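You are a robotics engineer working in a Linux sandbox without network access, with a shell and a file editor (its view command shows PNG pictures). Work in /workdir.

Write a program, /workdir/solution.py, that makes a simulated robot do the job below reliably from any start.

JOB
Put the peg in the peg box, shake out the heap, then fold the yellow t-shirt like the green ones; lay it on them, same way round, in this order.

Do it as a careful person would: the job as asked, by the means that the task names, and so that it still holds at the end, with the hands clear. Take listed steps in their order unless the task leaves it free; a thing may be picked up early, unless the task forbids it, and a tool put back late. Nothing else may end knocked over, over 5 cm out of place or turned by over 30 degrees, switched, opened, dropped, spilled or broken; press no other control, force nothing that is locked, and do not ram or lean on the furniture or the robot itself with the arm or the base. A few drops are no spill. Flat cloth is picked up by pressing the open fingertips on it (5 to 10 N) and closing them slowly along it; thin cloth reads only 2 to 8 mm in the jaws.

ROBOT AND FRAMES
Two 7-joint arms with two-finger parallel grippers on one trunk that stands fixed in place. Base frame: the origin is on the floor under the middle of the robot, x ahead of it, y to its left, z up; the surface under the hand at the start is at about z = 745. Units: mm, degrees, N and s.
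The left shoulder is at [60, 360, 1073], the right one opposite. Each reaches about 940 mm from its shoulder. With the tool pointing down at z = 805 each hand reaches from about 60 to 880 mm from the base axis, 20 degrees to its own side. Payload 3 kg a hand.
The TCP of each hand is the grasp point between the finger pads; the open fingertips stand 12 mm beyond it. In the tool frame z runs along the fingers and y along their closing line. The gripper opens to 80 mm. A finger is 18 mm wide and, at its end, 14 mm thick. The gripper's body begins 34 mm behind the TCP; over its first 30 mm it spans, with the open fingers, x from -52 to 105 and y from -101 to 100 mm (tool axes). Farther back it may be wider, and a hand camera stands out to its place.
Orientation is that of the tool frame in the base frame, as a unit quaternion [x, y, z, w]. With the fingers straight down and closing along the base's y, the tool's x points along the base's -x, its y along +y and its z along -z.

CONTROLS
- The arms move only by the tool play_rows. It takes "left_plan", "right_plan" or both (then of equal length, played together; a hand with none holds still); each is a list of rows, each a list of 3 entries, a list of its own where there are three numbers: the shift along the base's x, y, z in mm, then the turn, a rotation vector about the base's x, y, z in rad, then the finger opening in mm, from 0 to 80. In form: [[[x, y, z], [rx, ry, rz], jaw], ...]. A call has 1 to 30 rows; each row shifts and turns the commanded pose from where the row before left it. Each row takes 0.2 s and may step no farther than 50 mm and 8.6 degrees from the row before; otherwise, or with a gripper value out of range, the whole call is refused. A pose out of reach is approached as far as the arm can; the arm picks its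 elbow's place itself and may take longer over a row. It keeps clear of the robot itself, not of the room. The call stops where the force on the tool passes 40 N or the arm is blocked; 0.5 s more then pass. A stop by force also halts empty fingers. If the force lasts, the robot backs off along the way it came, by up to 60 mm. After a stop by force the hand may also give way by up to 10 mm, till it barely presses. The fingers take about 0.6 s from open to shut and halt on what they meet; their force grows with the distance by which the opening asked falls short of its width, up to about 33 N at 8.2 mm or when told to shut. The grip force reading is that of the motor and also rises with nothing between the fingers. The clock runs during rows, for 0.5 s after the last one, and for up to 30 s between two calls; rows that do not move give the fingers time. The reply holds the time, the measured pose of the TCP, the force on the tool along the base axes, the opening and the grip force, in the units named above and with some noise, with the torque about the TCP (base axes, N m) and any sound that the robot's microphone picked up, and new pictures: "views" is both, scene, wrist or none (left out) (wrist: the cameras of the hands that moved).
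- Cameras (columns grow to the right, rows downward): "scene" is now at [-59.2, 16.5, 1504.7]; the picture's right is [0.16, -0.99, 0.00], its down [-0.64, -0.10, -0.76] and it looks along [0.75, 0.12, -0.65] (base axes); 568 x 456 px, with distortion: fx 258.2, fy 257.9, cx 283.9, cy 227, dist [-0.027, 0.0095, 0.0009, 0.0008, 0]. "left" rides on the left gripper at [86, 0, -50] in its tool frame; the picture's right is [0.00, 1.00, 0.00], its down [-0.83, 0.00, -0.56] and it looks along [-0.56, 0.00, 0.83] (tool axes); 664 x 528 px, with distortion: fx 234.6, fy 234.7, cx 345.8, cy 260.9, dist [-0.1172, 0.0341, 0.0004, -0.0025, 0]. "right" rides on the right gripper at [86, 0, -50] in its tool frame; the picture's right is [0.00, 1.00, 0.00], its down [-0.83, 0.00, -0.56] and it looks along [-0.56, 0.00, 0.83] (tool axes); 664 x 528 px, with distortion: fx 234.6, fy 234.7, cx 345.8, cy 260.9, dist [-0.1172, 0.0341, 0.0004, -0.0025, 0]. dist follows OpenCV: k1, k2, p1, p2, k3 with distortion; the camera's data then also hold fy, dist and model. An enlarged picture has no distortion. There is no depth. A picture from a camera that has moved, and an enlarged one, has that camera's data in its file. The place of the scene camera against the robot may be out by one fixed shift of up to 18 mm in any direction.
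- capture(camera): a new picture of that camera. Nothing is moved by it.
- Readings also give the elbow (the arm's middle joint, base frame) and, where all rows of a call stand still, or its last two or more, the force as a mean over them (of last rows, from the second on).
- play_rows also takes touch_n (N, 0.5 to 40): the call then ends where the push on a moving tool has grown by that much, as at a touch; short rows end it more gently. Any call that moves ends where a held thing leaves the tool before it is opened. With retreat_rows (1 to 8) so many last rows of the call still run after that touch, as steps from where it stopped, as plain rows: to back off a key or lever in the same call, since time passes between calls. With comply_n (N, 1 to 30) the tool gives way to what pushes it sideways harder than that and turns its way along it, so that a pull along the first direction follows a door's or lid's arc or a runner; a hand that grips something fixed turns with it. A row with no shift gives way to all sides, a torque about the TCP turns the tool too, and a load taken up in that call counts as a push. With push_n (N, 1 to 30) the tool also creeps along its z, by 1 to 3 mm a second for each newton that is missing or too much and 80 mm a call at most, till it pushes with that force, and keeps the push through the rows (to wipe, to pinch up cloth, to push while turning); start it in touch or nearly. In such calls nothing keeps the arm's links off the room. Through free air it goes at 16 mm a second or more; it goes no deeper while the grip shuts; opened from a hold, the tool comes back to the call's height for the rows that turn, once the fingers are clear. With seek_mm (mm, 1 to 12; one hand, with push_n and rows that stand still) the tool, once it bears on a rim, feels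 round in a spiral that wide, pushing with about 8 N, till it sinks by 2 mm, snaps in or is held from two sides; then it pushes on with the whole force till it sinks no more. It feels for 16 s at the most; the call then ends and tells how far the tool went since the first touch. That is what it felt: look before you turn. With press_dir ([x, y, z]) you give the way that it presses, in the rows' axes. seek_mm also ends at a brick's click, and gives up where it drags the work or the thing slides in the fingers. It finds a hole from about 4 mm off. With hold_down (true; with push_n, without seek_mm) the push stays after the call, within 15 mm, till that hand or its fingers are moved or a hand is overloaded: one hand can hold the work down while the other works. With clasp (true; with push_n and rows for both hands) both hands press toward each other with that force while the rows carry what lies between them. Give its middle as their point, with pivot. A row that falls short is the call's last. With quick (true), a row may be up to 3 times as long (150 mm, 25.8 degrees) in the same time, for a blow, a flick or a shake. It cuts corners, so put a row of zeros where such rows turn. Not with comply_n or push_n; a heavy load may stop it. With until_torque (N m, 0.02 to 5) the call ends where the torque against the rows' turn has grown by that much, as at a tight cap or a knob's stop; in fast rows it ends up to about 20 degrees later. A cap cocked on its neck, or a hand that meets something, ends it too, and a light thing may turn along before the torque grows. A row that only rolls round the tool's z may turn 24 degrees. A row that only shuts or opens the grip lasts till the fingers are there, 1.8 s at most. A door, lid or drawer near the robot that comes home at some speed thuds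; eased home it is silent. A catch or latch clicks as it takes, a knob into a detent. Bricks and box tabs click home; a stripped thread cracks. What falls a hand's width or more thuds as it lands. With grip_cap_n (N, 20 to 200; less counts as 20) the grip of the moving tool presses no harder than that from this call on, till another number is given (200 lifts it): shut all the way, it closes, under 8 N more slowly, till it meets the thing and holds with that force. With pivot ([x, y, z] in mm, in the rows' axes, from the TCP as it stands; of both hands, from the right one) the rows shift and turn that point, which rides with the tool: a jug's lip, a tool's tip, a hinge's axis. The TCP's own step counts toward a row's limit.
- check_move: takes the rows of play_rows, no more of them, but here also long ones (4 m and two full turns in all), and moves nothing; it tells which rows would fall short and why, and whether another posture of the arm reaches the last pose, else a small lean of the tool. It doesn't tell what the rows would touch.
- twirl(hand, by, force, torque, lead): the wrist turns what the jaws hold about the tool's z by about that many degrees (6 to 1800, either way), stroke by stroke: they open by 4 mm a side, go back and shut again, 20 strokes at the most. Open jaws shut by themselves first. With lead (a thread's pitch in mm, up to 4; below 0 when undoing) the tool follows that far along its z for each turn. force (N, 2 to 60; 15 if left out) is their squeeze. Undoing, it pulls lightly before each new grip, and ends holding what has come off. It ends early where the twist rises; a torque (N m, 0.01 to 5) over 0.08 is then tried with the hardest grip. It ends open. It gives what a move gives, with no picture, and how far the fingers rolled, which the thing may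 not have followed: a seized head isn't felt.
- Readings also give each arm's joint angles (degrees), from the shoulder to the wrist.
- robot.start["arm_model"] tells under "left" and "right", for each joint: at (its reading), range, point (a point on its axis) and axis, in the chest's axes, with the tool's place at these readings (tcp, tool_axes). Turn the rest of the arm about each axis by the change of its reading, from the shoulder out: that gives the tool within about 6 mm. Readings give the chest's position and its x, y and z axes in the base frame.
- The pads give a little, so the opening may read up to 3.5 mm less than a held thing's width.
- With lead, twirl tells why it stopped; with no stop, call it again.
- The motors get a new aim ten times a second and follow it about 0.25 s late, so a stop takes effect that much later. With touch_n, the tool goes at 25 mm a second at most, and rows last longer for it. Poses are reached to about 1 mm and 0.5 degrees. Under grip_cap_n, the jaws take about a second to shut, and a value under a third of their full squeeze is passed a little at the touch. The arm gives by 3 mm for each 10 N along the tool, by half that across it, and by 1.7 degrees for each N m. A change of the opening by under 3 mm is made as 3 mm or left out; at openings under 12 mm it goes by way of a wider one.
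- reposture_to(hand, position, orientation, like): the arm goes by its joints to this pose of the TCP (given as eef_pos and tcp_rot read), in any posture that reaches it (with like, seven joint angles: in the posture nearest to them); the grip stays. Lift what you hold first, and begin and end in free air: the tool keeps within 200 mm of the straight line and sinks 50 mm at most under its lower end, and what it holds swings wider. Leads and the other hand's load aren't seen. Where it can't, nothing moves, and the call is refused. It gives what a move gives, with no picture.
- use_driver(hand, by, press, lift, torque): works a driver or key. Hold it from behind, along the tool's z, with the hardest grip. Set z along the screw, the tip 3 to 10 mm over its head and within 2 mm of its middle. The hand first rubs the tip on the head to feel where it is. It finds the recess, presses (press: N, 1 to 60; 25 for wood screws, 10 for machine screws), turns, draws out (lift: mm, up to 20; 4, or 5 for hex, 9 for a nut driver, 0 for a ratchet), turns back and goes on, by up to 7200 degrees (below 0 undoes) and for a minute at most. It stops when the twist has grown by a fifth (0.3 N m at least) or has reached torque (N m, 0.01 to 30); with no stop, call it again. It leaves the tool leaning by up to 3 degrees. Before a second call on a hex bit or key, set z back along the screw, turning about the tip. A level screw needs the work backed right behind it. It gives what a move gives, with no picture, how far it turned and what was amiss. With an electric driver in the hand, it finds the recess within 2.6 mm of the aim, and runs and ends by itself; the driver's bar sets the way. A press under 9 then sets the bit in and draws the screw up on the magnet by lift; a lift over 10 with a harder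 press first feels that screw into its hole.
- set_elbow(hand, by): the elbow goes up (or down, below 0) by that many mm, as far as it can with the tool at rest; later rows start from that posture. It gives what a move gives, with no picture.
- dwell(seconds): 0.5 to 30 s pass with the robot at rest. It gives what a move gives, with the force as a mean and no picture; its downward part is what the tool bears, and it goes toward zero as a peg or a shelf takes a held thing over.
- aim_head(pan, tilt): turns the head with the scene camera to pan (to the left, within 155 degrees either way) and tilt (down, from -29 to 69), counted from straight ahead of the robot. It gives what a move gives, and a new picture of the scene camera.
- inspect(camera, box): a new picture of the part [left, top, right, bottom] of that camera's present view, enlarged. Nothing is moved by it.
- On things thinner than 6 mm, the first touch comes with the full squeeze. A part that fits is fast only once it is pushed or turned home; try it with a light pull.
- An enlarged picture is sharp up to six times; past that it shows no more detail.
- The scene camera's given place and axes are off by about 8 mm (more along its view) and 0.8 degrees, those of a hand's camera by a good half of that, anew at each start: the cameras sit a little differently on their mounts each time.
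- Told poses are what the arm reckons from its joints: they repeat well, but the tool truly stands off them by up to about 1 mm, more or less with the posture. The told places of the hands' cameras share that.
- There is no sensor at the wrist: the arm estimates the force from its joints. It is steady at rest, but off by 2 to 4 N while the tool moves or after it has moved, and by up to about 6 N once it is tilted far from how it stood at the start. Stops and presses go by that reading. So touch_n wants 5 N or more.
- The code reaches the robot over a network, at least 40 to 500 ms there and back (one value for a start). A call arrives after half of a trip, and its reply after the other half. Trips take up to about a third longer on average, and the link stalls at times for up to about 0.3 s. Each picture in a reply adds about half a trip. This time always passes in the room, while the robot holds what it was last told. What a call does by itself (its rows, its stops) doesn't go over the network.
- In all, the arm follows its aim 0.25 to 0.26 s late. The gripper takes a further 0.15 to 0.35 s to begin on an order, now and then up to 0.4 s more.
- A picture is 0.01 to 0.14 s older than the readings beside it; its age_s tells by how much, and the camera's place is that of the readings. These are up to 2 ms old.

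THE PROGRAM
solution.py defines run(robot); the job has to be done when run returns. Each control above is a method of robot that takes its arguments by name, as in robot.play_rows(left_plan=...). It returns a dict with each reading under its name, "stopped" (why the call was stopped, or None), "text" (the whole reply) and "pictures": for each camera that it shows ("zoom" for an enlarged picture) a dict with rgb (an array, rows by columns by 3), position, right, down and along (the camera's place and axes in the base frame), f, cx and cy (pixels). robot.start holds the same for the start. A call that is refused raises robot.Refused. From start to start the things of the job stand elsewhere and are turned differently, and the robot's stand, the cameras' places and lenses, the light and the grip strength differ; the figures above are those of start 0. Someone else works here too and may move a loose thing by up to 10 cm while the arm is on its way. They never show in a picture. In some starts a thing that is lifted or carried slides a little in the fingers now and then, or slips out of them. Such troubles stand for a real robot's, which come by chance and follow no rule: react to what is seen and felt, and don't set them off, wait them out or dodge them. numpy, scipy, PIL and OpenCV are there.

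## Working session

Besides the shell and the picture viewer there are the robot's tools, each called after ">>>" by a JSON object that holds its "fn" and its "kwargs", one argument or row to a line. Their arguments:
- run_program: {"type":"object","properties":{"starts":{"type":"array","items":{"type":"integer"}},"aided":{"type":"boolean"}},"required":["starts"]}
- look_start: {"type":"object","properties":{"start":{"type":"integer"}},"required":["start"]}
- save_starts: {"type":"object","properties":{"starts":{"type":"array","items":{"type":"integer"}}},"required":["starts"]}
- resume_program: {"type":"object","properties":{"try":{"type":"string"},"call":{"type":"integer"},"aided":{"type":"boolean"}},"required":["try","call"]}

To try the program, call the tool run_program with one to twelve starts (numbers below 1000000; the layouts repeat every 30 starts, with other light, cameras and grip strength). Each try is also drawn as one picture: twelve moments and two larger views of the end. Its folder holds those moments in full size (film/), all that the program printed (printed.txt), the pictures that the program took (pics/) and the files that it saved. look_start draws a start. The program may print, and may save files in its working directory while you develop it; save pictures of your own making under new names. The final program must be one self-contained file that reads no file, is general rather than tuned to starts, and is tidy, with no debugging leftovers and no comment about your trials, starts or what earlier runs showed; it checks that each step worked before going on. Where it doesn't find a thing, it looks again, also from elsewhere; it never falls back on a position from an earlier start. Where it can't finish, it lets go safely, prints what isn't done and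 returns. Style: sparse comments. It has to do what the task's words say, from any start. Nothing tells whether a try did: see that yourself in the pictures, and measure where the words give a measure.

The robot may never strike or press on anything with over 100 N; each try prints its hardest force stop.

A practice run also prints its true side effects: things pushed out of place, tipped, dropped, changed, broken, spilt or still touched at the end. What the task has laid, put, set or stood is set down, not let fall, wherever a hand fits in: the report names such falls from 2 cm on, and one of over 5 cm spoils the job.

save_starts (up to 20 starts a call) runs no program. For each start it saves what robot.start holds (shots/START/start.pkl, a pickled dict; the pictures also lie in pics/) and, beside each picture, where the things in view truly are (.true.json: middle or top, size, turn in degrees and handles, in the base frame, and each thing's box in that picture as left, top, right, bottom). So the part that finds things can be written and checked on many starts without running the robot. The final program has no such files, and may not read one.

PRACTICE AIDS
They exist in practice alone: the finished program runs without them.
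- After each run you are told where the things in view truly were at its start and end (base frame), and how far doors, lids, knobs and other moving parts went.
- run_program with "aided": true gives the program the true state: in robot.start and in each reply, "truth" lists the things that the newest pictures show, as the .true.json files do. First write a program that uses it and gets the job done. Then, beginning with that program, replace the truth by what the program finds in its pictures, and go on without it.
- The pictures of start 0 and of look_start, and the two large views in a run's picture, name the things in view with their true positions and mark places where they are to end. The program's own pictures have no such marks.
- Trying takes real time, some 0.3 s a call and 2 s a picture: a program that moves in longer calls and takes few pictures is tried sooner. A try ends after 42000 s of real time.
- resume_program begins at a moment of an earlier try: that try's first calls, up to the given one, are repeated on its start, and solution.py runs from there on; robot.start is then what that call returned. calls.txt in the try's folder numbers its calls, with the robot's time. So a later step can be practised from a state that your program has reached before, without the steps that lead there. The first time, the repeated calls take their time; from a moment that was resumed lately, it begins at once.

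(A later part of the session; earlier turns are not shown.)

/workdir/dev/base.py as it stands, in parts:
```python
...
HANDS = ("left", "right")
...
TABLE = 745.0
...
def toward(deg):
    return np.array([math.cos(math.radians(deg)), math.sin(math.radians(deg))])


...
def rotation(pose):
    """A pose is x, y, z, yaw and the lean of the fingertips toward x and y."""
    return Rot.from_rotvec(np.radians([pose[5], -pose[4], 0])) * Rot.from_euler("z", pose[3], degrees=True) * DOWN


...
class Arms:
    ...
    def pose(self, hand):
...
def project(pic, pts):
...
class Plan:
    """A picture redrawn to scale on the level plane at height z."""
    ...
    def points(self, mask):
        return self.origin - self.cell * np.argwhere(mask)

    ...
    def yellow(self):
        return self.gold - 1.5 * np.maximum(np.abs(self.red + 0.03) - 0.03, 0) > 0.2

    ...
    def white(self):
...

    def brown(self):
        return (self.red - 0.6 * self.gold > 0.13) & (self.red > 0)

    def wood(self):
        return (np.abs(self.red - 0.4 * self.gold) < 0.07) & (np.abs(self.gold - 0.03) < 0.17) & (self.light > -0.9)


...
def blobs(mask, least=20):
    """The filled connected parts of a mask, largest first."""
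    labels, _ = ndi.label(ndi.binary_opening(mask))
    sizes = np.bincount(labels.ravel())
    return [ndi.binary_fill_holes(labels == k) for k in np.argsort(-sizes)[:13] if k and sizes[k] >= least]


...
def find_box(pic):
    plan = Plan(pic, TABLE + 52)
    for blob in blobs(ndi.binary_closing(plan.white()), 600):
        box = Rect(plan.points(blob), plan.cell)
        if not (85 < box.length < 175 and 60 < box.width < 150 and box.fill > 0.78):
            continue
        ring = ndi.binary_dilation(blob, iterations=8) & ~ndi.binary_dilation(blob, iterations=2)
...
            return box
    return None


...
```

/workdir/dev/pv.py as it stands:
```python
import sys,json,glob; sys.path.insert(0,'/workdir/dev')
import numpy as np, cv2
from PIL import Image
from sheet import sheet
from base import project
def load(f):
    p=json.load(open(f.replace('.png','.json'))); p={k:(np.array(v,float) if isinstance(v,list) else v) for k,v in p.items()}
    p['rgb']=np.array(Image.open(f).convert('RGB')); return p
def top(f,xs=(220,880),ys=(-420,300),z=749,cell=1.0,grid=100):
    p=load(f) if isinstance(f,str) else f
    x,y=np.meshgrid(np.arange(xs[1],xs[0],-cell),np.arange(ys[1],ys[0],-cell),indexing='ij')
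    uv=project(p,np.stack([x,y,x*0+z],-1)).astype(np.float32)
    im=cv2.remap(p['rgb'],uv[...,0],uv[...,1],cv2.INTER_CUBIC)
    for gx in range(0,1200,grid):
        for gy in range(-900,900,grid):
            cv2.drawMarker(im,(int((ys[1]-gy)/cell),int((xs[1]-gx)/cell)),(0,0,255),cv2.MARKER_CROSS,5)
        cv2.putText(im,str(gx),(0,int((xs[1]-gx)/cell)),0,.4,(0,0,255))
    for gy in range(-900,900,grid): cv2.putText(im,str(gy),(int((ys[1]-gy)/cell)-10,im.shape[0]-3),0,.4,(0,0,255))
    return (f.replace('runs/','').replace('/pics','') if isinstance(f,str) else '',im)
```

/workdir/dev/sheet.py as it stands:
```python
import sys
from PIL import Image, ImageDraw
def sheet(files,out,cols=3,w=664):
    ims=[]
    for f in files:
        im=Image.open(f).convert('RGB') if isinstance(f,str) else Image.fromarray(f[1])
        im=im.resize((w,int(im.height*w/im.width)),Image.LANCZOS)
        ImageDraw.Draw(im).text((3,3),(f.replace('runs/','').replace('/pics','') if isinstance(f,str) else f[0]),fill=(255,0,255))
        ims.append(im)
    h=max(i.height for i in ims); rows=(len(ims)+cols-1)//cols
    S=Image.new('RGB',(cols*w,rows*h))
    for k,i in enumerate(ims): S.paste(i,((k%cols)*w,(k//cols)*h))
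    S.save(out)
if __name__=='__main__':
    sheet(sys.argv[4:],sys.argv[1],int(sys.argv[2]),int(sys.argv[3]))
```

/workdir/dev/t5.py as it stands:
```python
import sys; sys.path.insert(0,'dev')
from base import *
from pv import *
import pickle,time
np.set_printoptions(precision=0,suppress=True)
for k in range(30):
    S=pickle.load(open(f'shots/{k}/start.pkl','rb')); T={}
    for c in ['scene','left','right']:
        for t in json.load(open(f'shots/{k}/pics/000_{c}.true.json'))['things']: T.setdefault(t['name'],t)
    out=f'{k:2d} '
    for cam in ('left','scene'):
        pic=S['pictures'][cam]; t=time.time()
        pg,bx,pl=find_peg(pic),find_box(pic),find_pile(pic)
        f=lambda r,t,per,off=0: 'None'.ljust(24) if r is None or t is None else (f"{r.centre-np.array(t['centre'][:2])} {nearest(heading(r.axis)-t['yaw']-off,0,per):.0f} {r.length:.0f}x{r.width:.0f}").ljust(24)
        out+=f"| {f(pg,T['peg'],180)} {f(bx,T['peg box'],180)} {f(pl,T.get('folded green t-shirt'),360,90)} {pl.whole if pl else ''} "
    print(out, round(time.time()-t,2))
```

View /workdir/out/a.png

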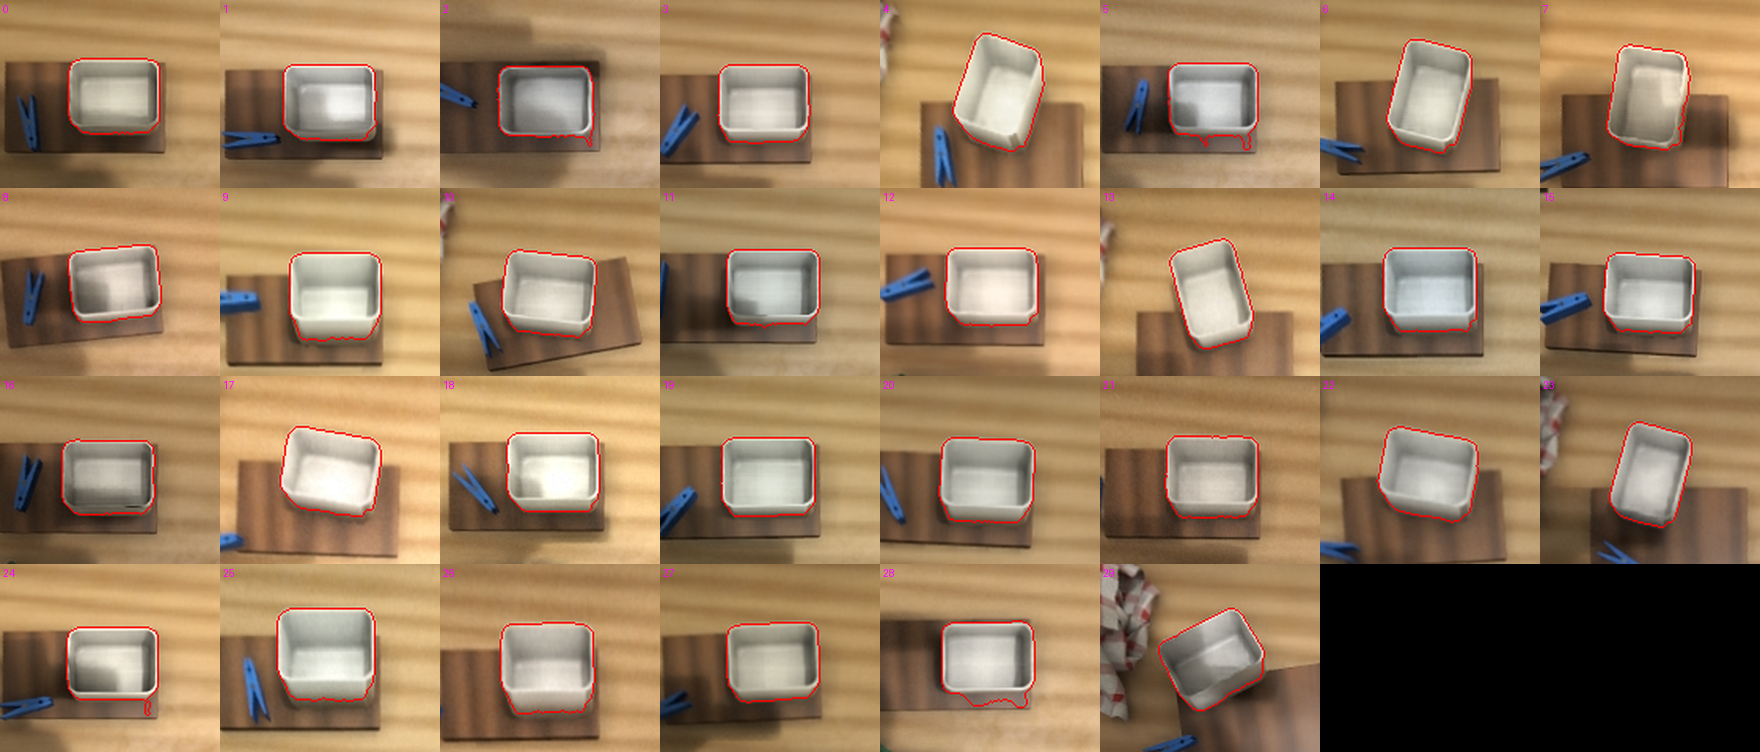

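```bash
cd /workdir; python3 - <<'EOF'
s=open('dev/p2_vision.py').read()
s=s.replace("return (np.abs(self.red + 0.16) < 0.11) & (np.abs(self.gold + 0.3) < 0.16) & (self.light > -0.6)","return (np.abs(self.red + 0.2) < 0.09) & (np.abs(self.gold + 0.3) < 0.16) & (self.light > -0.6)")
s=s.replace("if (plan.wood() | plan.brown())[ring].mean() > 0.6 and plan.brown()[blob].mean() < 0.04:","if ((plan.red > -0.12) & plan.seen)[ring].mean() > 0.8 and plan.brown()[blob].mean() < 0.04:")
open('dev/p2_vision.py','w').write(s)
EOF
cat dev/p1_arms.py dev/p2_vision.py > dev/base.py; python3 dev/t5.py | cut -c1-3,29-55,112-138
python3 - <<'EOF'
import sys; sys.path.insert(0,'/workdir/dev')
from pv import *
fs=['runs/006_start%s.png'%f for f in ('2/pics/025_right','3/pics/025_right','9/pics/025_right','7/pics/027_left','4/pics/025_right','14/pics/018_right')]
sheet([top(f,xs=(220,880),ys=(-520,300)) for f in fs],'out/a.png',3,620)
import json
for k in range(30):
    T={}
    for c in ['scene','left','right']:
        for t in json.load(open(f'shots/{k}/pics/000_{c}.true.json'))['things']: T.setdefault(t['name'],t)
    g=T.get('folded green t-shirt')
    print(k,'pile',g and g['centre'][:2],g and g['yaw']+90,'board',T['small board']['centre'][:2],'box',T['peg box']['centre'][:2],'peg',T['peg']['centre'],'heap',T['yellow t-shirt']['centre'][:2])
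EOF
```

```text
 0   [ 0. -4.] 0 116x92         [ -7. -21.] 0 122x106    
 1   [-9.  2.] 0 116x94         [ -8. -14.] 0 124x120    
 2   [-8.  6.] 0 120x88       5. -22.] 0 124x102    None 
 3   [-10.   9.] 0 114x96       [ 0. 13.] 0 126x116      
 4   [  4. -12.] -0 132x102    [-11.   4.] -2 139x111   [
 5   [-5. -3.] 0 114x90         [26.  7.] 0 122x120      
 6   [-1.  1.] -0 133x95        [-2.  5.] 1 147x104      
 7   [-4.  3.] 0 128x96       7. -19.] 3 142x99     [-25.
 8   [-0. -5.] 1 117x91         [ 5. -8.] 1 123x119      
 9   [-14.  -6.] 0 116x104     None                     [
10   [-13.   2.] 1 119x103      [-16.   2.] 1 128x118    
11   [-4. -3.] 0 118x92         [ 5. 27.] 0 126x114      
12   [-4. -2.] 0 116x96         [37.  9.] 0 130x122      
13   [-15.  -2.] -0 130x87      [-22.  -8.] -0 149x89    
14   [-7.  1.] 0 118x102       [-22.   1.] 0 126x104    [
15   [-12.   2.] 0 115x98       [  2. -18.] 2 126x115    
16   [-7.  3.] 0 118x94         [-6.  8.] 0 124x112      
17   [-1.  0.] -0 124x100       [16. 27.] 4 131x110      
18   [-2. -3.] 0 118x100        [-8. 10.] 0 124x120      
19   [-7.  3.] 0 118x98         [-16.  -8.] 0 124x112    
20   [-10.   5.] 3 120x102      [21. -4.] -0 120x113     
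21   [-7. -1.] 0 118x102        [-4. -1.] 0 126x120      
22   [-4.  3.] -1 123x104       [22.  1.] -1 138x123     
23   [-6.  0.] -0 125x89        [-22.   1.] -1 148x106   
24   [-5. -2.] 0 116x90       1. -11.] 2 120x112    [ -9.
25   [7. 6.] 0 124x114         None                     [
26   [-8.  4.] -1 118x108      [ -4. -17.] -87 120x119  [
27   [-3. -3.] -1 118x97        [22.  1.] -90 125x124    
28   [1. 4.] 0 120x90         3.  -8.] 0 120x106    [-15.
29   [-1. -4.] 1 122x103      . -9.] -2 116x116     [-3. 
0 pile [444.0, 469.0] 10.0 board [685.0, 415.0] box [685.0, 367.0] peg [657.0, 488.0, 763.0] heap [844.0, -253.0]
1 pile [448.0, 397.0] -7.0 board [685.0, 365.0] box [685.0, 317.0] peg [644.0, 435.0, 763.0] heap [773.0, -251.0]
2 pile None None board [635.0, 315.0] box [635.0, 267.0] peg [652.0, 407.0, 763.0] heap [779.0, -361.0]
3 pile [436.0, 304.0] -7.0 board [685.0, 265.0] box [685.0, 217.0] peg [659.0, 342.0, 763.0] heap [810.0, -370.0]
4 pile [389.0, 461.0] 2.0 board [635.0, 415.0] box [684.0, 405.0] peg [615.0, 491.0, 763.0] heap [798.0, -275.0]
5 pile [442.0, 209.0] 4.0 board [685.0, 165.0] box [685.0, 117.0] peg [684.0, 222.0, 763.0] heap [802.0, -498.0]
6 pile [447.0, 336.0] 6.0 board [689.0, 263.0] box [708.0, 239.0] peg [653.0, 376.0, 763.0] heap [781.0, -380.0]
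7 pile [370.0, 338.0] 0.0 board [635.0, 315.0] box [680.0, 298.0] peg [600.0, 425.0, 763.0] heap [771.0, -351.0]
8 pile [394.0, 381.0] 8.0 board [645.0, 365.0] box [649.0, 317.0] peg [639.0, 434.0, 763.0] heap [746.0, -299.0]
9 pile [407.0, 143.0] -2.0 board [635.0, 115.0] box [635.0, 67.0] peg [650.0, 216.0, 763.0] heap [673.0, -548.0]
10 pile [412.0, 355.0] 8.0 board [661.0, 310.0] box [667.0, 315.0] peg [632.0, 413.0, 763.0] heap [723.0, -326.0]
11 pile [389.0, 362.0] 4.0 board [635.0, 315.0] box [635.0, 267.0] peg [642.0, 427.0, 763.0] heap [806.0, -335.0]
12 pile [407.0, 408.0] -3.0 board [635.0, 365.0] box [635.0, 317.0] peg [646.0, 445.0, 763.0] heap [729.0, -288.0]
13 pile [391.0, 348.0] -4.0 board [635.0, 315.0] box [699.0, 312.0] peg [575.0, 392.0, 763.0] heap [775.0, -358.0]
14 pile [393.0, 455.0] 2.0 board [631.0, 415.0] box [631.0, 367.0] peg [597.0, 519.0, 763.0] heap [765.0, -211.0]
15 pile [444.0, 441.0] -3.0 board [682.0, 366.0] box [679.0, 318.0] peg [679.0, 448.0, 763.0] heap [799.0, -305.0]
16 pile [407.0, 366.0] -4.0 board [635.0, 315.0] box [635.0, 267.0] peg [635.0, 385.0, 763.0] heap [713.0, -329.0]
17 pile [396.0, 361.0] 1.0 board [630.0, 314.0] box [655.0, 288.0] peg [575.0, 454.0, 759.0] heap [727.0, -317.0]
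18 pile [401.0, 395.0] 6.0 board [635.0, 365.0] box [635.0, 317.0] peg [622.0, 431.0, 763.0] heap [786.0, -316.0]
19 pile [398.0, 384.0] -3.0 board [635.0, 315.0] box [635.0, 267.0] peg [604.0, 399.0, 763.0] heap [787.0, -370.0]
20 pile [405.0, 186.0] 5.0 board [647.0, 116.0] box [644.0, 68.0] peg [641.0, 203.0, 763.0] heap [771.0, -561.0]
21 pile [397.0, 348.0] 4.0 board [635.0, 315.0] box [635.0, 267.0] peg [624.0, 448.0, 753.0] heap [687.0, -355.0]
22 pile [397.0, 352.0] 8.0 board [639.0, 314.0] box [678.0, 298.0] peg [589.0, 440.0, 760.0] heap [692.0, -325.0]
23 pile [443.0, 293.0] 5.0 board [685.0, 265.0] box [749.0, 287.0] peg [639.0, 327.0, 763.0] heap [783.0, -383.0]
24 pile [377.0, 277.0] 1.0 board [635.0, 215.0] box [635.0, 167.0] peg [585.0, 290.0, 763.0] heap [774.0, -469.0]
25 pile [455.0, 183.0] -2.0 board [685.0, 165.0] box [685.0, 117.0] peg [662.0, 220.0, 763.0] heap [797.0, -488.0]
26 pile [497.0, 334.0] -4.0 board [752.0, 316.0] box [753.0, 268.0] peg [703.0, 455.0, 759.0] heap [814.0, -335.0]
27 pile [509.0, 277.0] 4.0 board [749.0, 216.0] box [751.0, 168.0] peg [696.0, 324.0, 763.0] heap [830.0, -441.0]
28 pile [398.0, 294.0] -13.0 board [635.0, 215.0] box [635.0, 167.0] peg [593.0, 356.0, 759.0] heap [807.0, -449.0]
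29 pile [401.0, 297.0] 13.0 board [648.0, 267.0] box [713.0, 327.0] peg [603.0, 392.0, 760.0] heap [721.0, -379.0]
```

View /workdir/out/a.png

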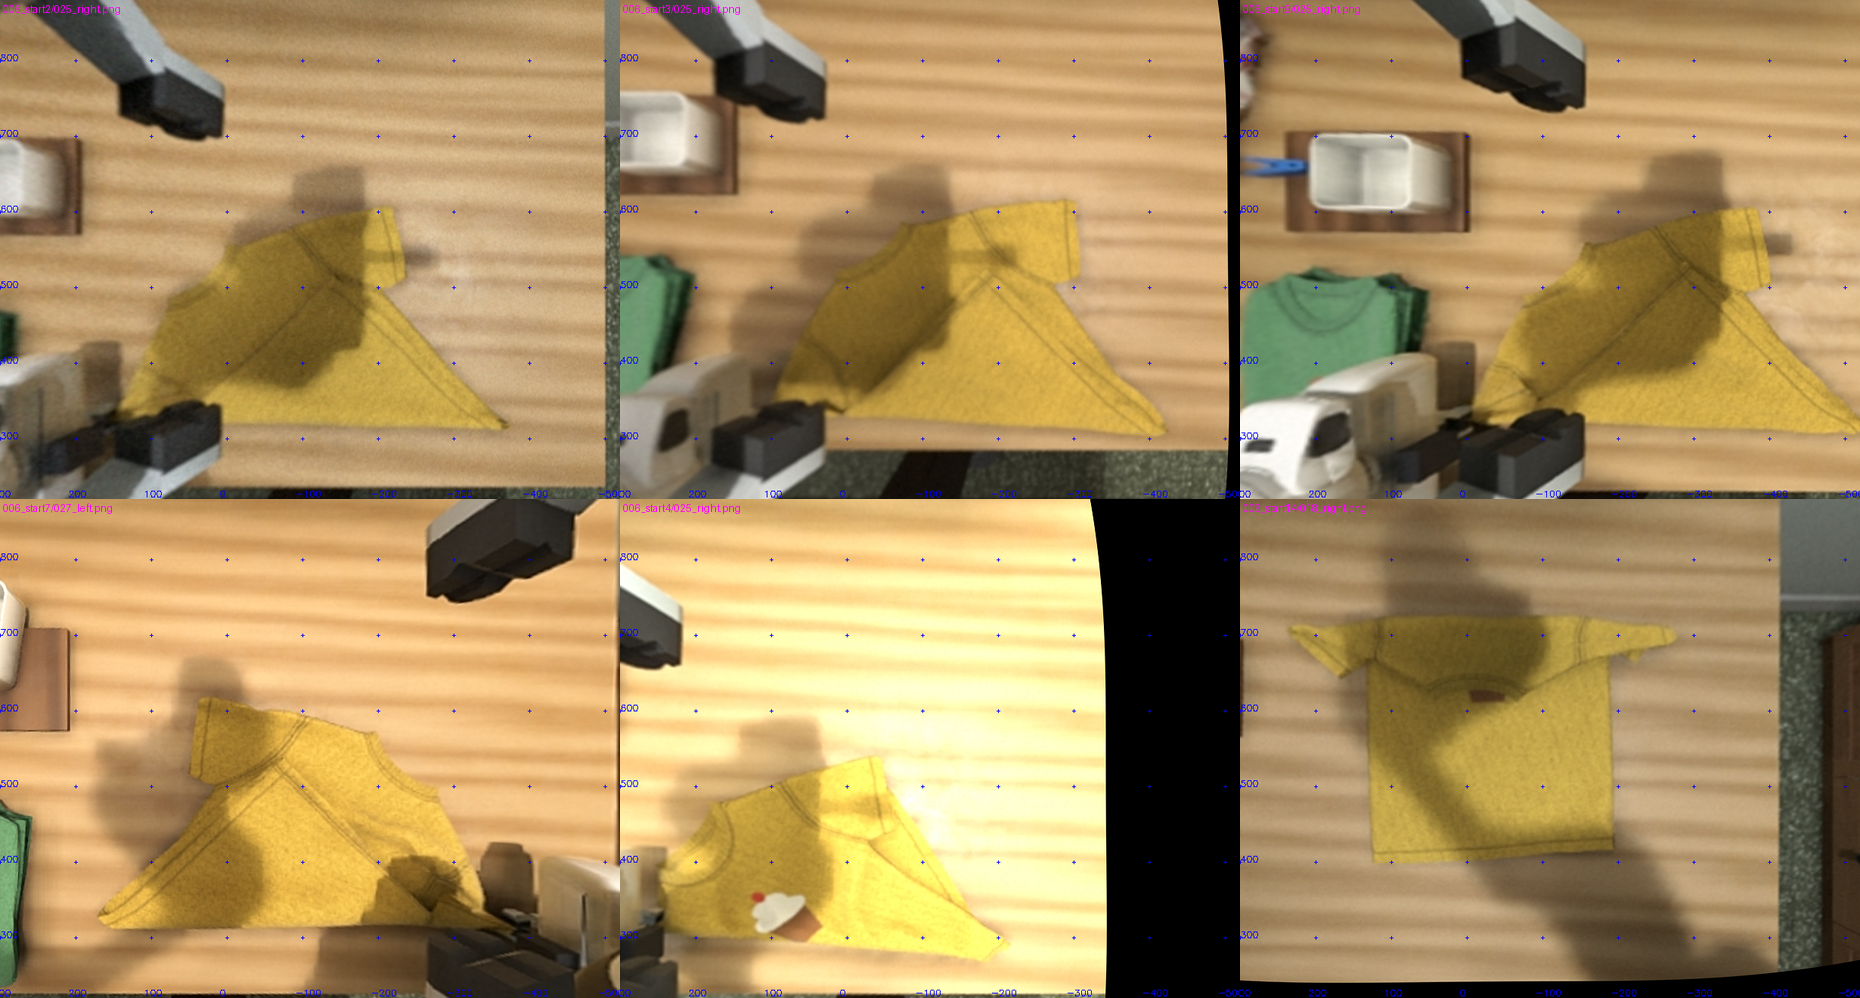

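```bash
cd /workdir; cat > dev/t7.py <<'EOF'
import sys; sys.path.insert(0,'dev')
from base import *
from pv import *
import pickle
S=pickle.load(open('shots/1/start.pkl','rb')); pic=S['pictures']['left']
R=Rot.from_quat(S['left_tcp_rot']); p=np.array(S['left_eef_pos'])
ims=[]
for x0 in (9,0):
    z,y=np.meshgrid(np.arange(-70,30,.25),np.arange(-120,120,.25),indexing='ij')
    W=R.apply(np.stack([z*0+x0,y,z],-1).reshape(-1,3)).reshape(*z.shape,3)+p
    uv=project(pic,W).astype(np.float32); im=cv2.remap(pic['rgb'],uv[...,0],uv[...,1],cv2.INTER_CUBIC)
    for gz in range(-70,30,10):
        for gy in range(-120,120,10): cv2.drawMarker(im,(int((gy+120)*4),int((gz+70)*4)),(255,0,0) if gz==0 or gy%40==0 else (0,0,255),cv2.MARKER_CROSS,4)
    ims.append((str(x0),im))
sheet(ims,'out/a.png',1,960)
print(S['arm_model']['left'])
EOF
python3 dev/t7.py; python3 dev/sheet.py out/b.png 3 620 runs/006_start2/pics/0{04,20,23}_zoom.png
```

```text
{'at': [6.85, 6.4, 4.34, 115.68, -0.56, 57.95, 11.49], 'range': [[-164.0, 164.0], [-99.0, 99.0], [-164.0, 164.0], [6.0, 174.0], [-164.0, 164.0], [-33.0, 179.0], [-209.0, 119.0]], 'point': [[60.0, 360.0, 0.0], [60.0, 360.0, 0.0], [95.0, 355.8, 314.0], [175.4, 339.9, 304.9], [537.4, 267.3, 171.0], [537.4, 267.3, 171.0], [623.6, 249.8, 63.9]], 'axis': [[0.0, 0.0, -1.0], [0.1193, 0.9929, 0.0], [-0.1107, 0.0133, -0.9938], [0.1936, 0.981, -0.0084], [-0.8306, 0.1685, 0.5308], [0.1987, 0.9801, -0.0002], [0.0002, 0.0001, 1.0]], 'slides': [False, False, False, False, False, False, False], 'tcp': [623.6, 249.8, -36.1], 'tool_axes': [[-1.0, -0.0006, 0.0002], [-0.0006, 1.0, -0.0001], [-0.0002, -0.0001, -1.0]]}
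```

View /workdir/out/a.png

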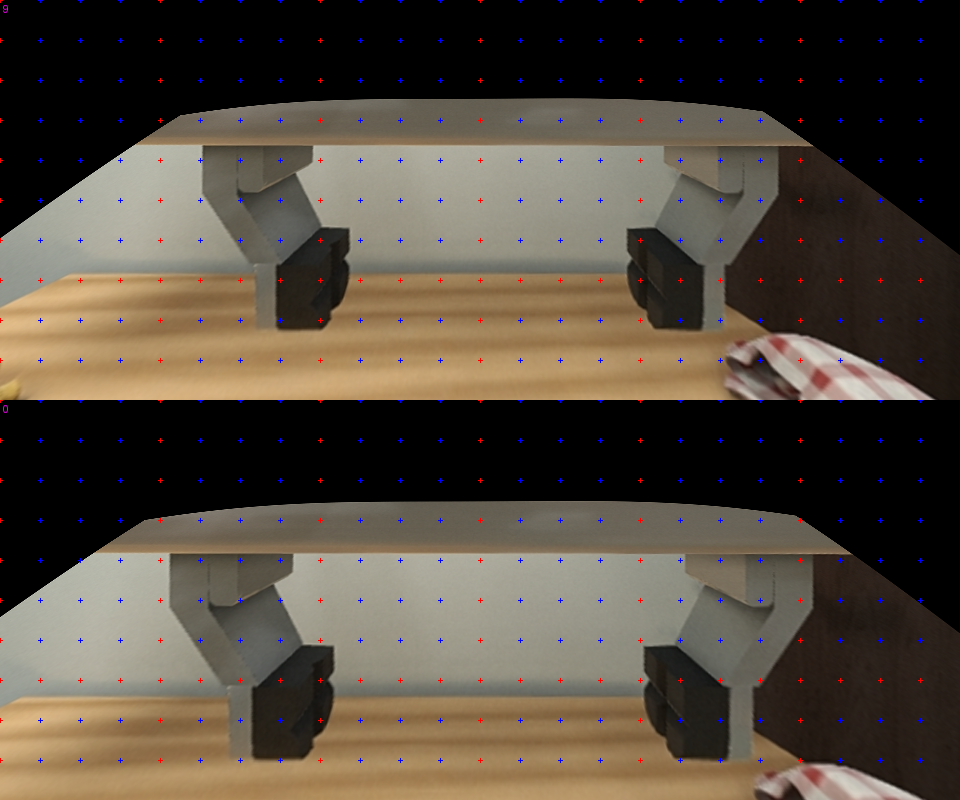

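View /workdir/out/b.png

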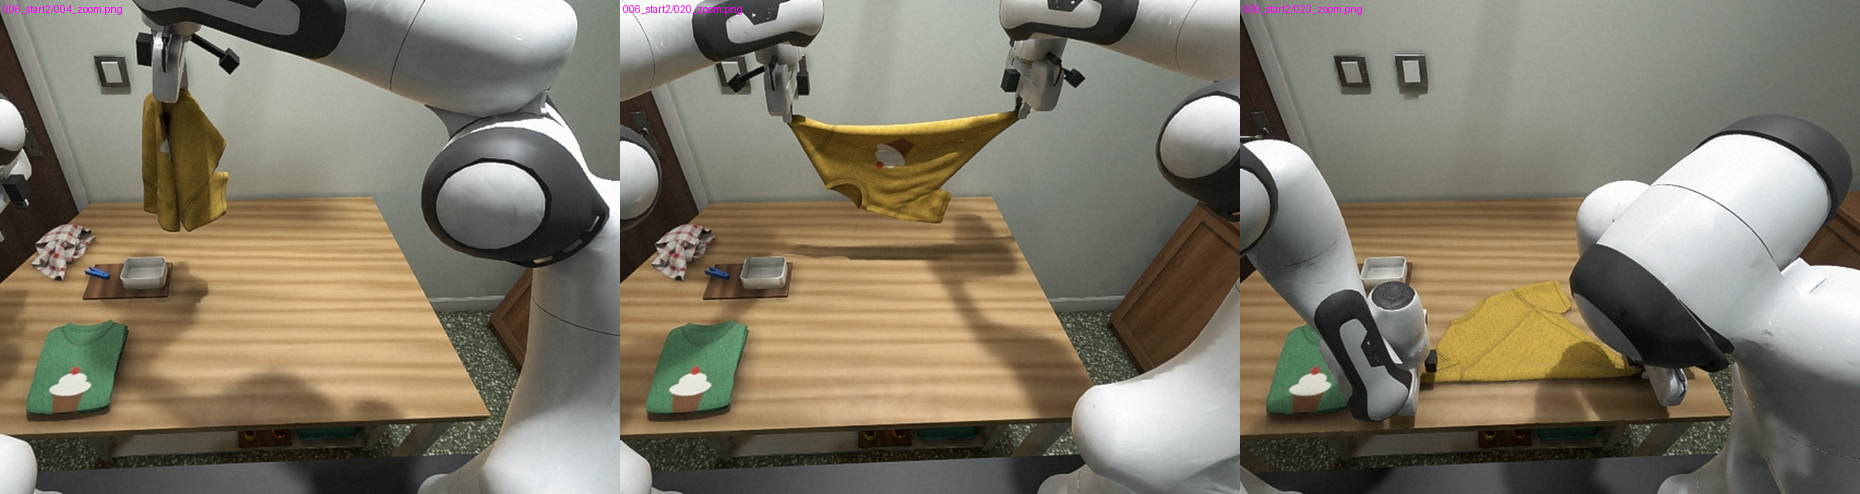

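```bash
cd /workdir; cat > dev/t8.py <<'EOF'
import sys; sys.path.insert(0,'dev')
from base import *
from pv import *
import pickle
np.set_printoptions(precision=1,suppress=True)
ims=[]
for k in range(0,30):
    S=pickle.load(open(f'shots/{k}/start.pkl','rb')); pic=S['pictures']['left']
    R=Rot.from_quat(S['left_tcp_rot']); p=np.array(S['left_eef_pos'])
    if k<6: print(k,R.inv().apply(pic['position']-p),R.inv().apply(pic['along'])*100,pic['f'],pic['cx'],pic['cy'],pic['rgb'].shape,pic['dist'],S['left_opening'])
    z,y=np.meshgrid(np.arange(-40,30,.5),np.arange(-90,90,.5),indexing='ij')
    W=R.apply(np.stack([z*0+9,y,z],-1).reshape(-1,3)).reshape(*z.shape,3)+p
    uv=project(pic,W).astype(np.float32); im=cv2.remap(pic['rgb'],uv[...,0],uv[...,1],cv2.INTER_CUBIC)
    for s in(1,-1): cv2.rectangle(im,(int((90+s*40)*2),72),(int((90+s*54)*2),104),(255,0,0))
    ims.append((str(k),im))
sheet(ims,'out/a.png',5,360)
EOF
python3 dev/t8.py
```

```text
0 [ 86.7  -0.3 -50.9] [-56.1   0.2  82.8] 234.6 345.8 260.9 (528, 664, 3) [-0.1  0.   0.  -0.   0. ] 80.0
1 [ 86.    0.5 -51.1] [-56.2  -0.2  82.7] 234.6 345.8 260.9 (528, 664, 3) [-0.1  0.   0.  -0.   0. ] 80.1
2 [ 86.3   0.5 -50.6] [-56.5   0.2  82.5] 234.6 345.8 260.9 (528, 664, 3) [-0.1  0.   0.  -0.   0. ] 80.1
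3 [ 85.9  -0.1 -50.8] [-56.4   0.   82.6] 234.6 345.8 260.9 (528, 664, 3) [-0.1  0.   0.  -0.   0. ] 80.1
4 [ 85.9  -0.1 -51. ] [-56.2  -0.   82.7] 234.6 345.8 260.9 (528, 664, 3) [-0.1  0.   0.  -0.   0. ] 80.2
5 [ 86.7  -0.2 -51. ] [-56.1  -0.   82.8] 234.6 345.8 260.9 (528, 664, 3) [-0.1  0.   0.  -0.   0. ] 80.0
```

View /workdir/out/a.png

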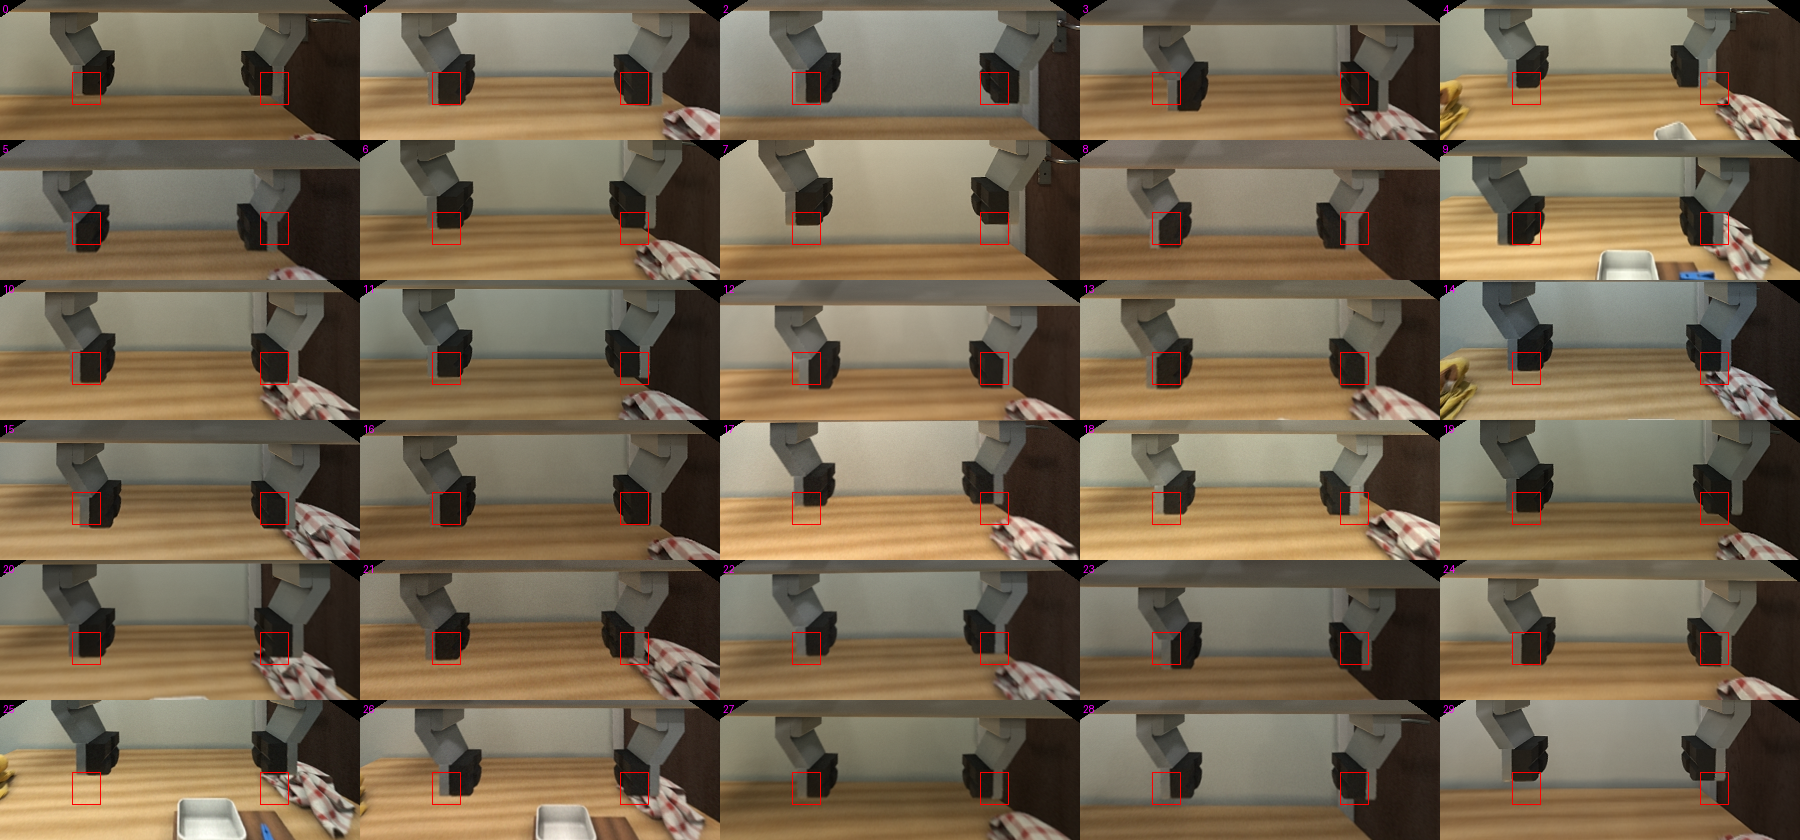

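```bash
cd /workdir; cat >> dev/p2_vision.py <<'EOF'
def mount_error(pic, pose, opening):
    """How far a hand's camera sits from its told place (tool axes), going by the two black finger pads."""
    rot = rotation(pose)
    dark = -np.log(pic["rgb"].max(-1).astype(np.float32) + 10)
    box = np.array([[x, opening / 2 + y, z] for x in (-9, 9) for y in (0, 10) for z in (-5, 11)])
    pads, found = [], []
    for side in (1, -1):
        corners = pose[:3] + rot.apply(box * [1, side, 1])
        middle = project(pic, corners.mean(0))
        shape = np.zeros((81, 81), np.float32)
        cv2.fillConvexPoly(shape, cv2.convexHull(np.round(project(pic, corners) - middle + 40).astype(np.int32)), 1)
        edges = cv2.GaussianBlur(shape, (0, 0), 2) - cv2.GaussianBlur(shape, (0, 0), 7)
        score = cv2.matchTemplate(cv2.getRectSubPix(dark, (181, 181), tuple(middle)), edges, cv2.TM_CCORR)
        pads.append(corners.mean(0))
        found.append(middle + cv2.minMaxLoc(score)[3] - 50)
    fit = least_squares(lambda t: (project(pic, pads - rot.apply(t)) - found).ravel(), np.zeros(3))
    return fit.x if fit.cost < 12 and np.linalg.norm(fit.x) < 20 else None


EOF
cat dev/p1_arms.py dev/p2_vision.py > dev/base.py; cat > dev/t9.py <<'EOF'
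import sys; sys.path.insert(0,'dev')
from base import *
from pv import *
import pickle,types
np.set_printoptions(precision=1,suppress=True)
E=[];D=[]
for k in range(0,30):
    S=pickle.load(open(f'shots/{k}/start.pkl','rb')); A=Arms(types.SimpleNamespace(start=S))
    T={t['name']:t for t in json.load(open(f'shots/{k}/pics/000_left.true.json'))['things']}
    e={h:mount_error(S['pictures'][h],A.pose(h),80) for h in HANDS}; E+=[v for v in e.values() if v is not None]
    pic=S['pictures']['left']; out=[]
    if e['left'] is not None:
        for p in (pic,dict(pic,position=pic['position']+rotation(A.pose('left')).apply(e['left']))):
            b=find_box(p); t=T['peg box']; ax=toward(t['yaw']); ay=toward(t['yaw']+90); d=b.pts-t['centre'][:2]
            away=np.array(t['centre'][:2])-p['position'][:2]; ax*=np.sign(ax@away); ay*=np.sign(ay@away)
            out.append((np.percentile(d@ax,98)-55.5)*ax+(np.percentile(d@ay,98)-41)*ay)
        D.append(np.r_[out[0],out[1]])
    print(k,e['left'],e['right'],*out)
print(np.mean(E,0),np.std(E,0)); print(np.mean(D,0),np.std(D,0))
EOF
python3 dev/t9.py
```

```text
0 [3.3 1.8 0.2] [0.2 2.8 1.9] [ 2.  -4.5] [-2.  -2.5]
1 [-5.2 -2.3  2.1] [ 2.6 -2.  -2.2] [-6.   1.5] [-2.  -2.5]
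2 [-5.5 -5.6  3.1] [ 3.2 -0.6 -4.3] [-8.   7.5] [-2.   1.5]
3 [-1.4 -8.  -4.4] [-2.3  1.3 -0.7] [-6.   7.5] [-2.   1.5]
4 [7.1 6.9 1.5] [ 0.4 -1.3  3.9] [11.4 -8. ] [ 2.8 -1.7]
5 [ 3.6  6.  -9.6] [-3.1 -1.3  7.5] [-4.  -1.5] [-2.   2.5]
6 [-3.7 -0.5  9. ] [ 5.2 -4.   0.7] [6.6 2.1] [ 1.9 -0.7]
7 [-5.5 -1.2 12.2] [-6.5  7.7  7.2] [0.9 5.5] [-0.9 -0.7]
8 [  5.6   5.8 -10. ] [-0.7 -1.4 -5.4] [ 1.  -3.4] [0.7 0.8]
9 [-2.9  5.1 -0. ] [-6.6 -0.9  3.6] [-6.  -6.5] [-4.  -2.5]
10 [-3.1 -1.9  1.6] [-3.5 -0.2  4.5] [-6.7  1.1] [-4.9 -1.2]
11 [-1.1  0.8  2.6] [ 4.6 -3.4 -3.2] [-2.  -3.5] [-2.  -1.5]
12 [ 0.9 -2.2 -5.5] [ 5.1  0.1 -2.1] [ 0.  -2.5] [ 2.  -2.5]
13 [-3.4 -0.2 -1. ] [ 6.6 -1.5  6.1] [-10.2   0.1] [-5.8  0.1]
14 [-1.7  0.8  6.4] [-2.  -0.2  3.6] [-0.   1.5] [-4.  -0.5]
15 [ 0.5 -3.1 -4.4] [-5.9  4.   7.7] [-7.5 -0.1] [-4.7 -1.5]
16 [-4.4 -2.5  1.1] [-2.8 -0.4 -2.2] [-6.   3.5] [-2.  -0.5]
17 [3.2 1.1 5.6] [-2.4  2.1  0.4] [5. 1.] [-3.2  0.1]
18 [ 5.5  2.  -1.1] [-6.6 -2.   2.6] [ 4.  -4.5] [ 0.  -0.5]
19 [-6.  -1.8  8.6] [-1.4  2.9 -5.5] [-2.   3.5] [-2.  -0.5]
20 [-5.6 -2.6  6. ] [ 2.4 -2.6 -5.6] [-3.5  4.9] [-3.6  1.2]
21 [0.  2.6 1.2] [-3.2 -1.7  3.2] [ 0.  -2.5] [-2.  -0.5]
22 [ 3.8 -0.2 -0. ] [ 0.8 -1.1  2.5] [4.  3.3] [0.3 3.2]
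23 [ 2.4 -2.  -7.6] [ 3.  -0.  -2.5] [-3.1 -0.5] [ 0.3 -1.3]
24 [-0.6 -0.2 -2.3] [ 7.   5.6 -3.1] [-4.  -1.5] [-2.  -2.5]
25 [-1.6 -3.3 14.2] [ 1.9  4.7 -2.7] [20.   7.5] [ 2.  -0.5]
26 [-0.8 -4.2  3. ] [ 6.1 -0.2 -4.5] [0.5 4.2] [-1.8 -1.6]
27 [ 5.3  0.9 -3.2] [-0.1  0.2  0.5] [ 1.4 -3.7] [-1.8 -1.8]
28 [ 0.8 -3.7  0.2] [2.4 1.  7.1] [2.  4.5] [2.  0.5]
29 [-1.9  3.3 11.9] [ 1.3 -4.2 -0.6] [ 4.8 -2. ] [-2.4 -0.6]
[-0.1 -0.1  1. ] [3.9 3.1 5.1]
[-0.4  0.5 -1.5 -0.6] [6.2 4.1 2.2 1.5]
```

```bash
cd /workdir; cat > dev/t10.py <<'EOF'
import sys; sys.path.insert(0,'dev')
from base import *
from pv import *
import pickle,types
np.set_printoptions(precision=0,suppress=True)
def table_edges(pic):
    plan = Plan(pic, cell=4, about=(600, -200), half=(520, 700))
    top = blobs(ndi.binary_opening(plan.wood() | plan.yellow(), iterations=3))[0]
    pts = plan.points(top)
    return np.percentile(pts[:,0],0.2), np.percentile(pts[:,1],0.2), plan, top
ims=[];ims2=[]
for k in range(0,30):
    S=pickle.load(open(f'shots/{k}/start.pkl','rb')); A=Arms(types.SimpleNamespace(start=S))
    T={t['name']:t for t in json.load(open(f'shots/{k}/pics/000_left.true.json'))['things']}
    P={h:dict(S['pictures'][h],position=S['pictures'][h]['position']+rotation(A.pose(h)).apply(mount_error(S['pictures'][h],A.pose(h),80))) for h in HANDS}
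    n,r,plan,top=table_edges(S['pictures']['scene'])
    im=plan.rgb.copy(); im[top&~ndi.binary_erosion(top)]=(255,0,0); ims.append((str(k),im))
    n2,r2,_,_=table_edges(P['right'])
    box=find_box(P['left'])
    plan=Plan(P['left'],TABLE+10,about=box.centre,half=(200,240))
    m=blobs(ndi.binary_closing((plan.gold<-0.09)&(plan.red-0.6*plan.gold>-0.05)|plan.brown(),iterations=2))[0]
    im=plan.rgb.copy(); im[m&~ndi.binary_erosion(m)]=(255,0,0); ims2.append((str(k),im))
    b=T['small board']; ty=b['centre'][1]-abs(115*math.sin(math.radians(b['yaw'])))-abs(65*math.cos(math.radians(b['yaw'])))
    print(k,np.array([n,r,n2,r2]),round(plan.points(m)[:,1].min()),round(ty))
sheet(ims,'out/a.png',8,230); sheet(ims2,'out/b.png',10,180)
EOF
python3 dev/t10.py
```

```text
0 [ 280. -420.  300. -408.] 297 300
1 [ 272. -492.  396. -460.] 250 250
2 [ 220. -532.  400. -504.] 33 200
3 [ 276. -554.  332. -560.] 152 150
4 [ 236. -392.  344. -404.] 351 300
5 [ 300. -664.  276. -660.] -54 50
6 [ 284. -556.  392. -556.] 150 147
7 [ 212. -512.  368. -512.] 62 200
8 [ 228. -472.  372. -460.] 242 245
9 [ 228. -732.  260. -708.] -1 0
10 [ 228. -504.  384. -504.] 191 185
11 [ 240. -480.  332. -508.] 129 200
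12 [ 256. -472.  412. -460.] 252 250
13 [ 220. -512.  292. -512.] 202 200
14 [ 216. -404.  384. -412.] 305 300
15 [ 288. -492.  328. -460.] 254 247
16 [ 232. -500.  300. -508.] 202 200
17 [ 240. -500.  300. -508.] 54 198
18 [ 224. -452.  356. -456.] 246 250
19 [ 212. -528.  292. -508.] 201 200
20 [ 260. -712.  360. -708.] 0 -2
21 [ 228. -512.  256. -508.] 204 200
22 [ 240. -524.  420. -508.] 201 195
23 [ 276. -548.  344. -556.] 52 150
24 [ 232. -640.  340. -608.] -4 100
25 [ 292. -660.  344. -660.] 55 50
26 [ 332. -520.  360. -508.] 204 200
27 [ 344. -624.  332. -604.] 98 98
28 [ 228. -608.  364. -608.] 46 100
29 [ 236. -560.  312. -560.] 88 144
```

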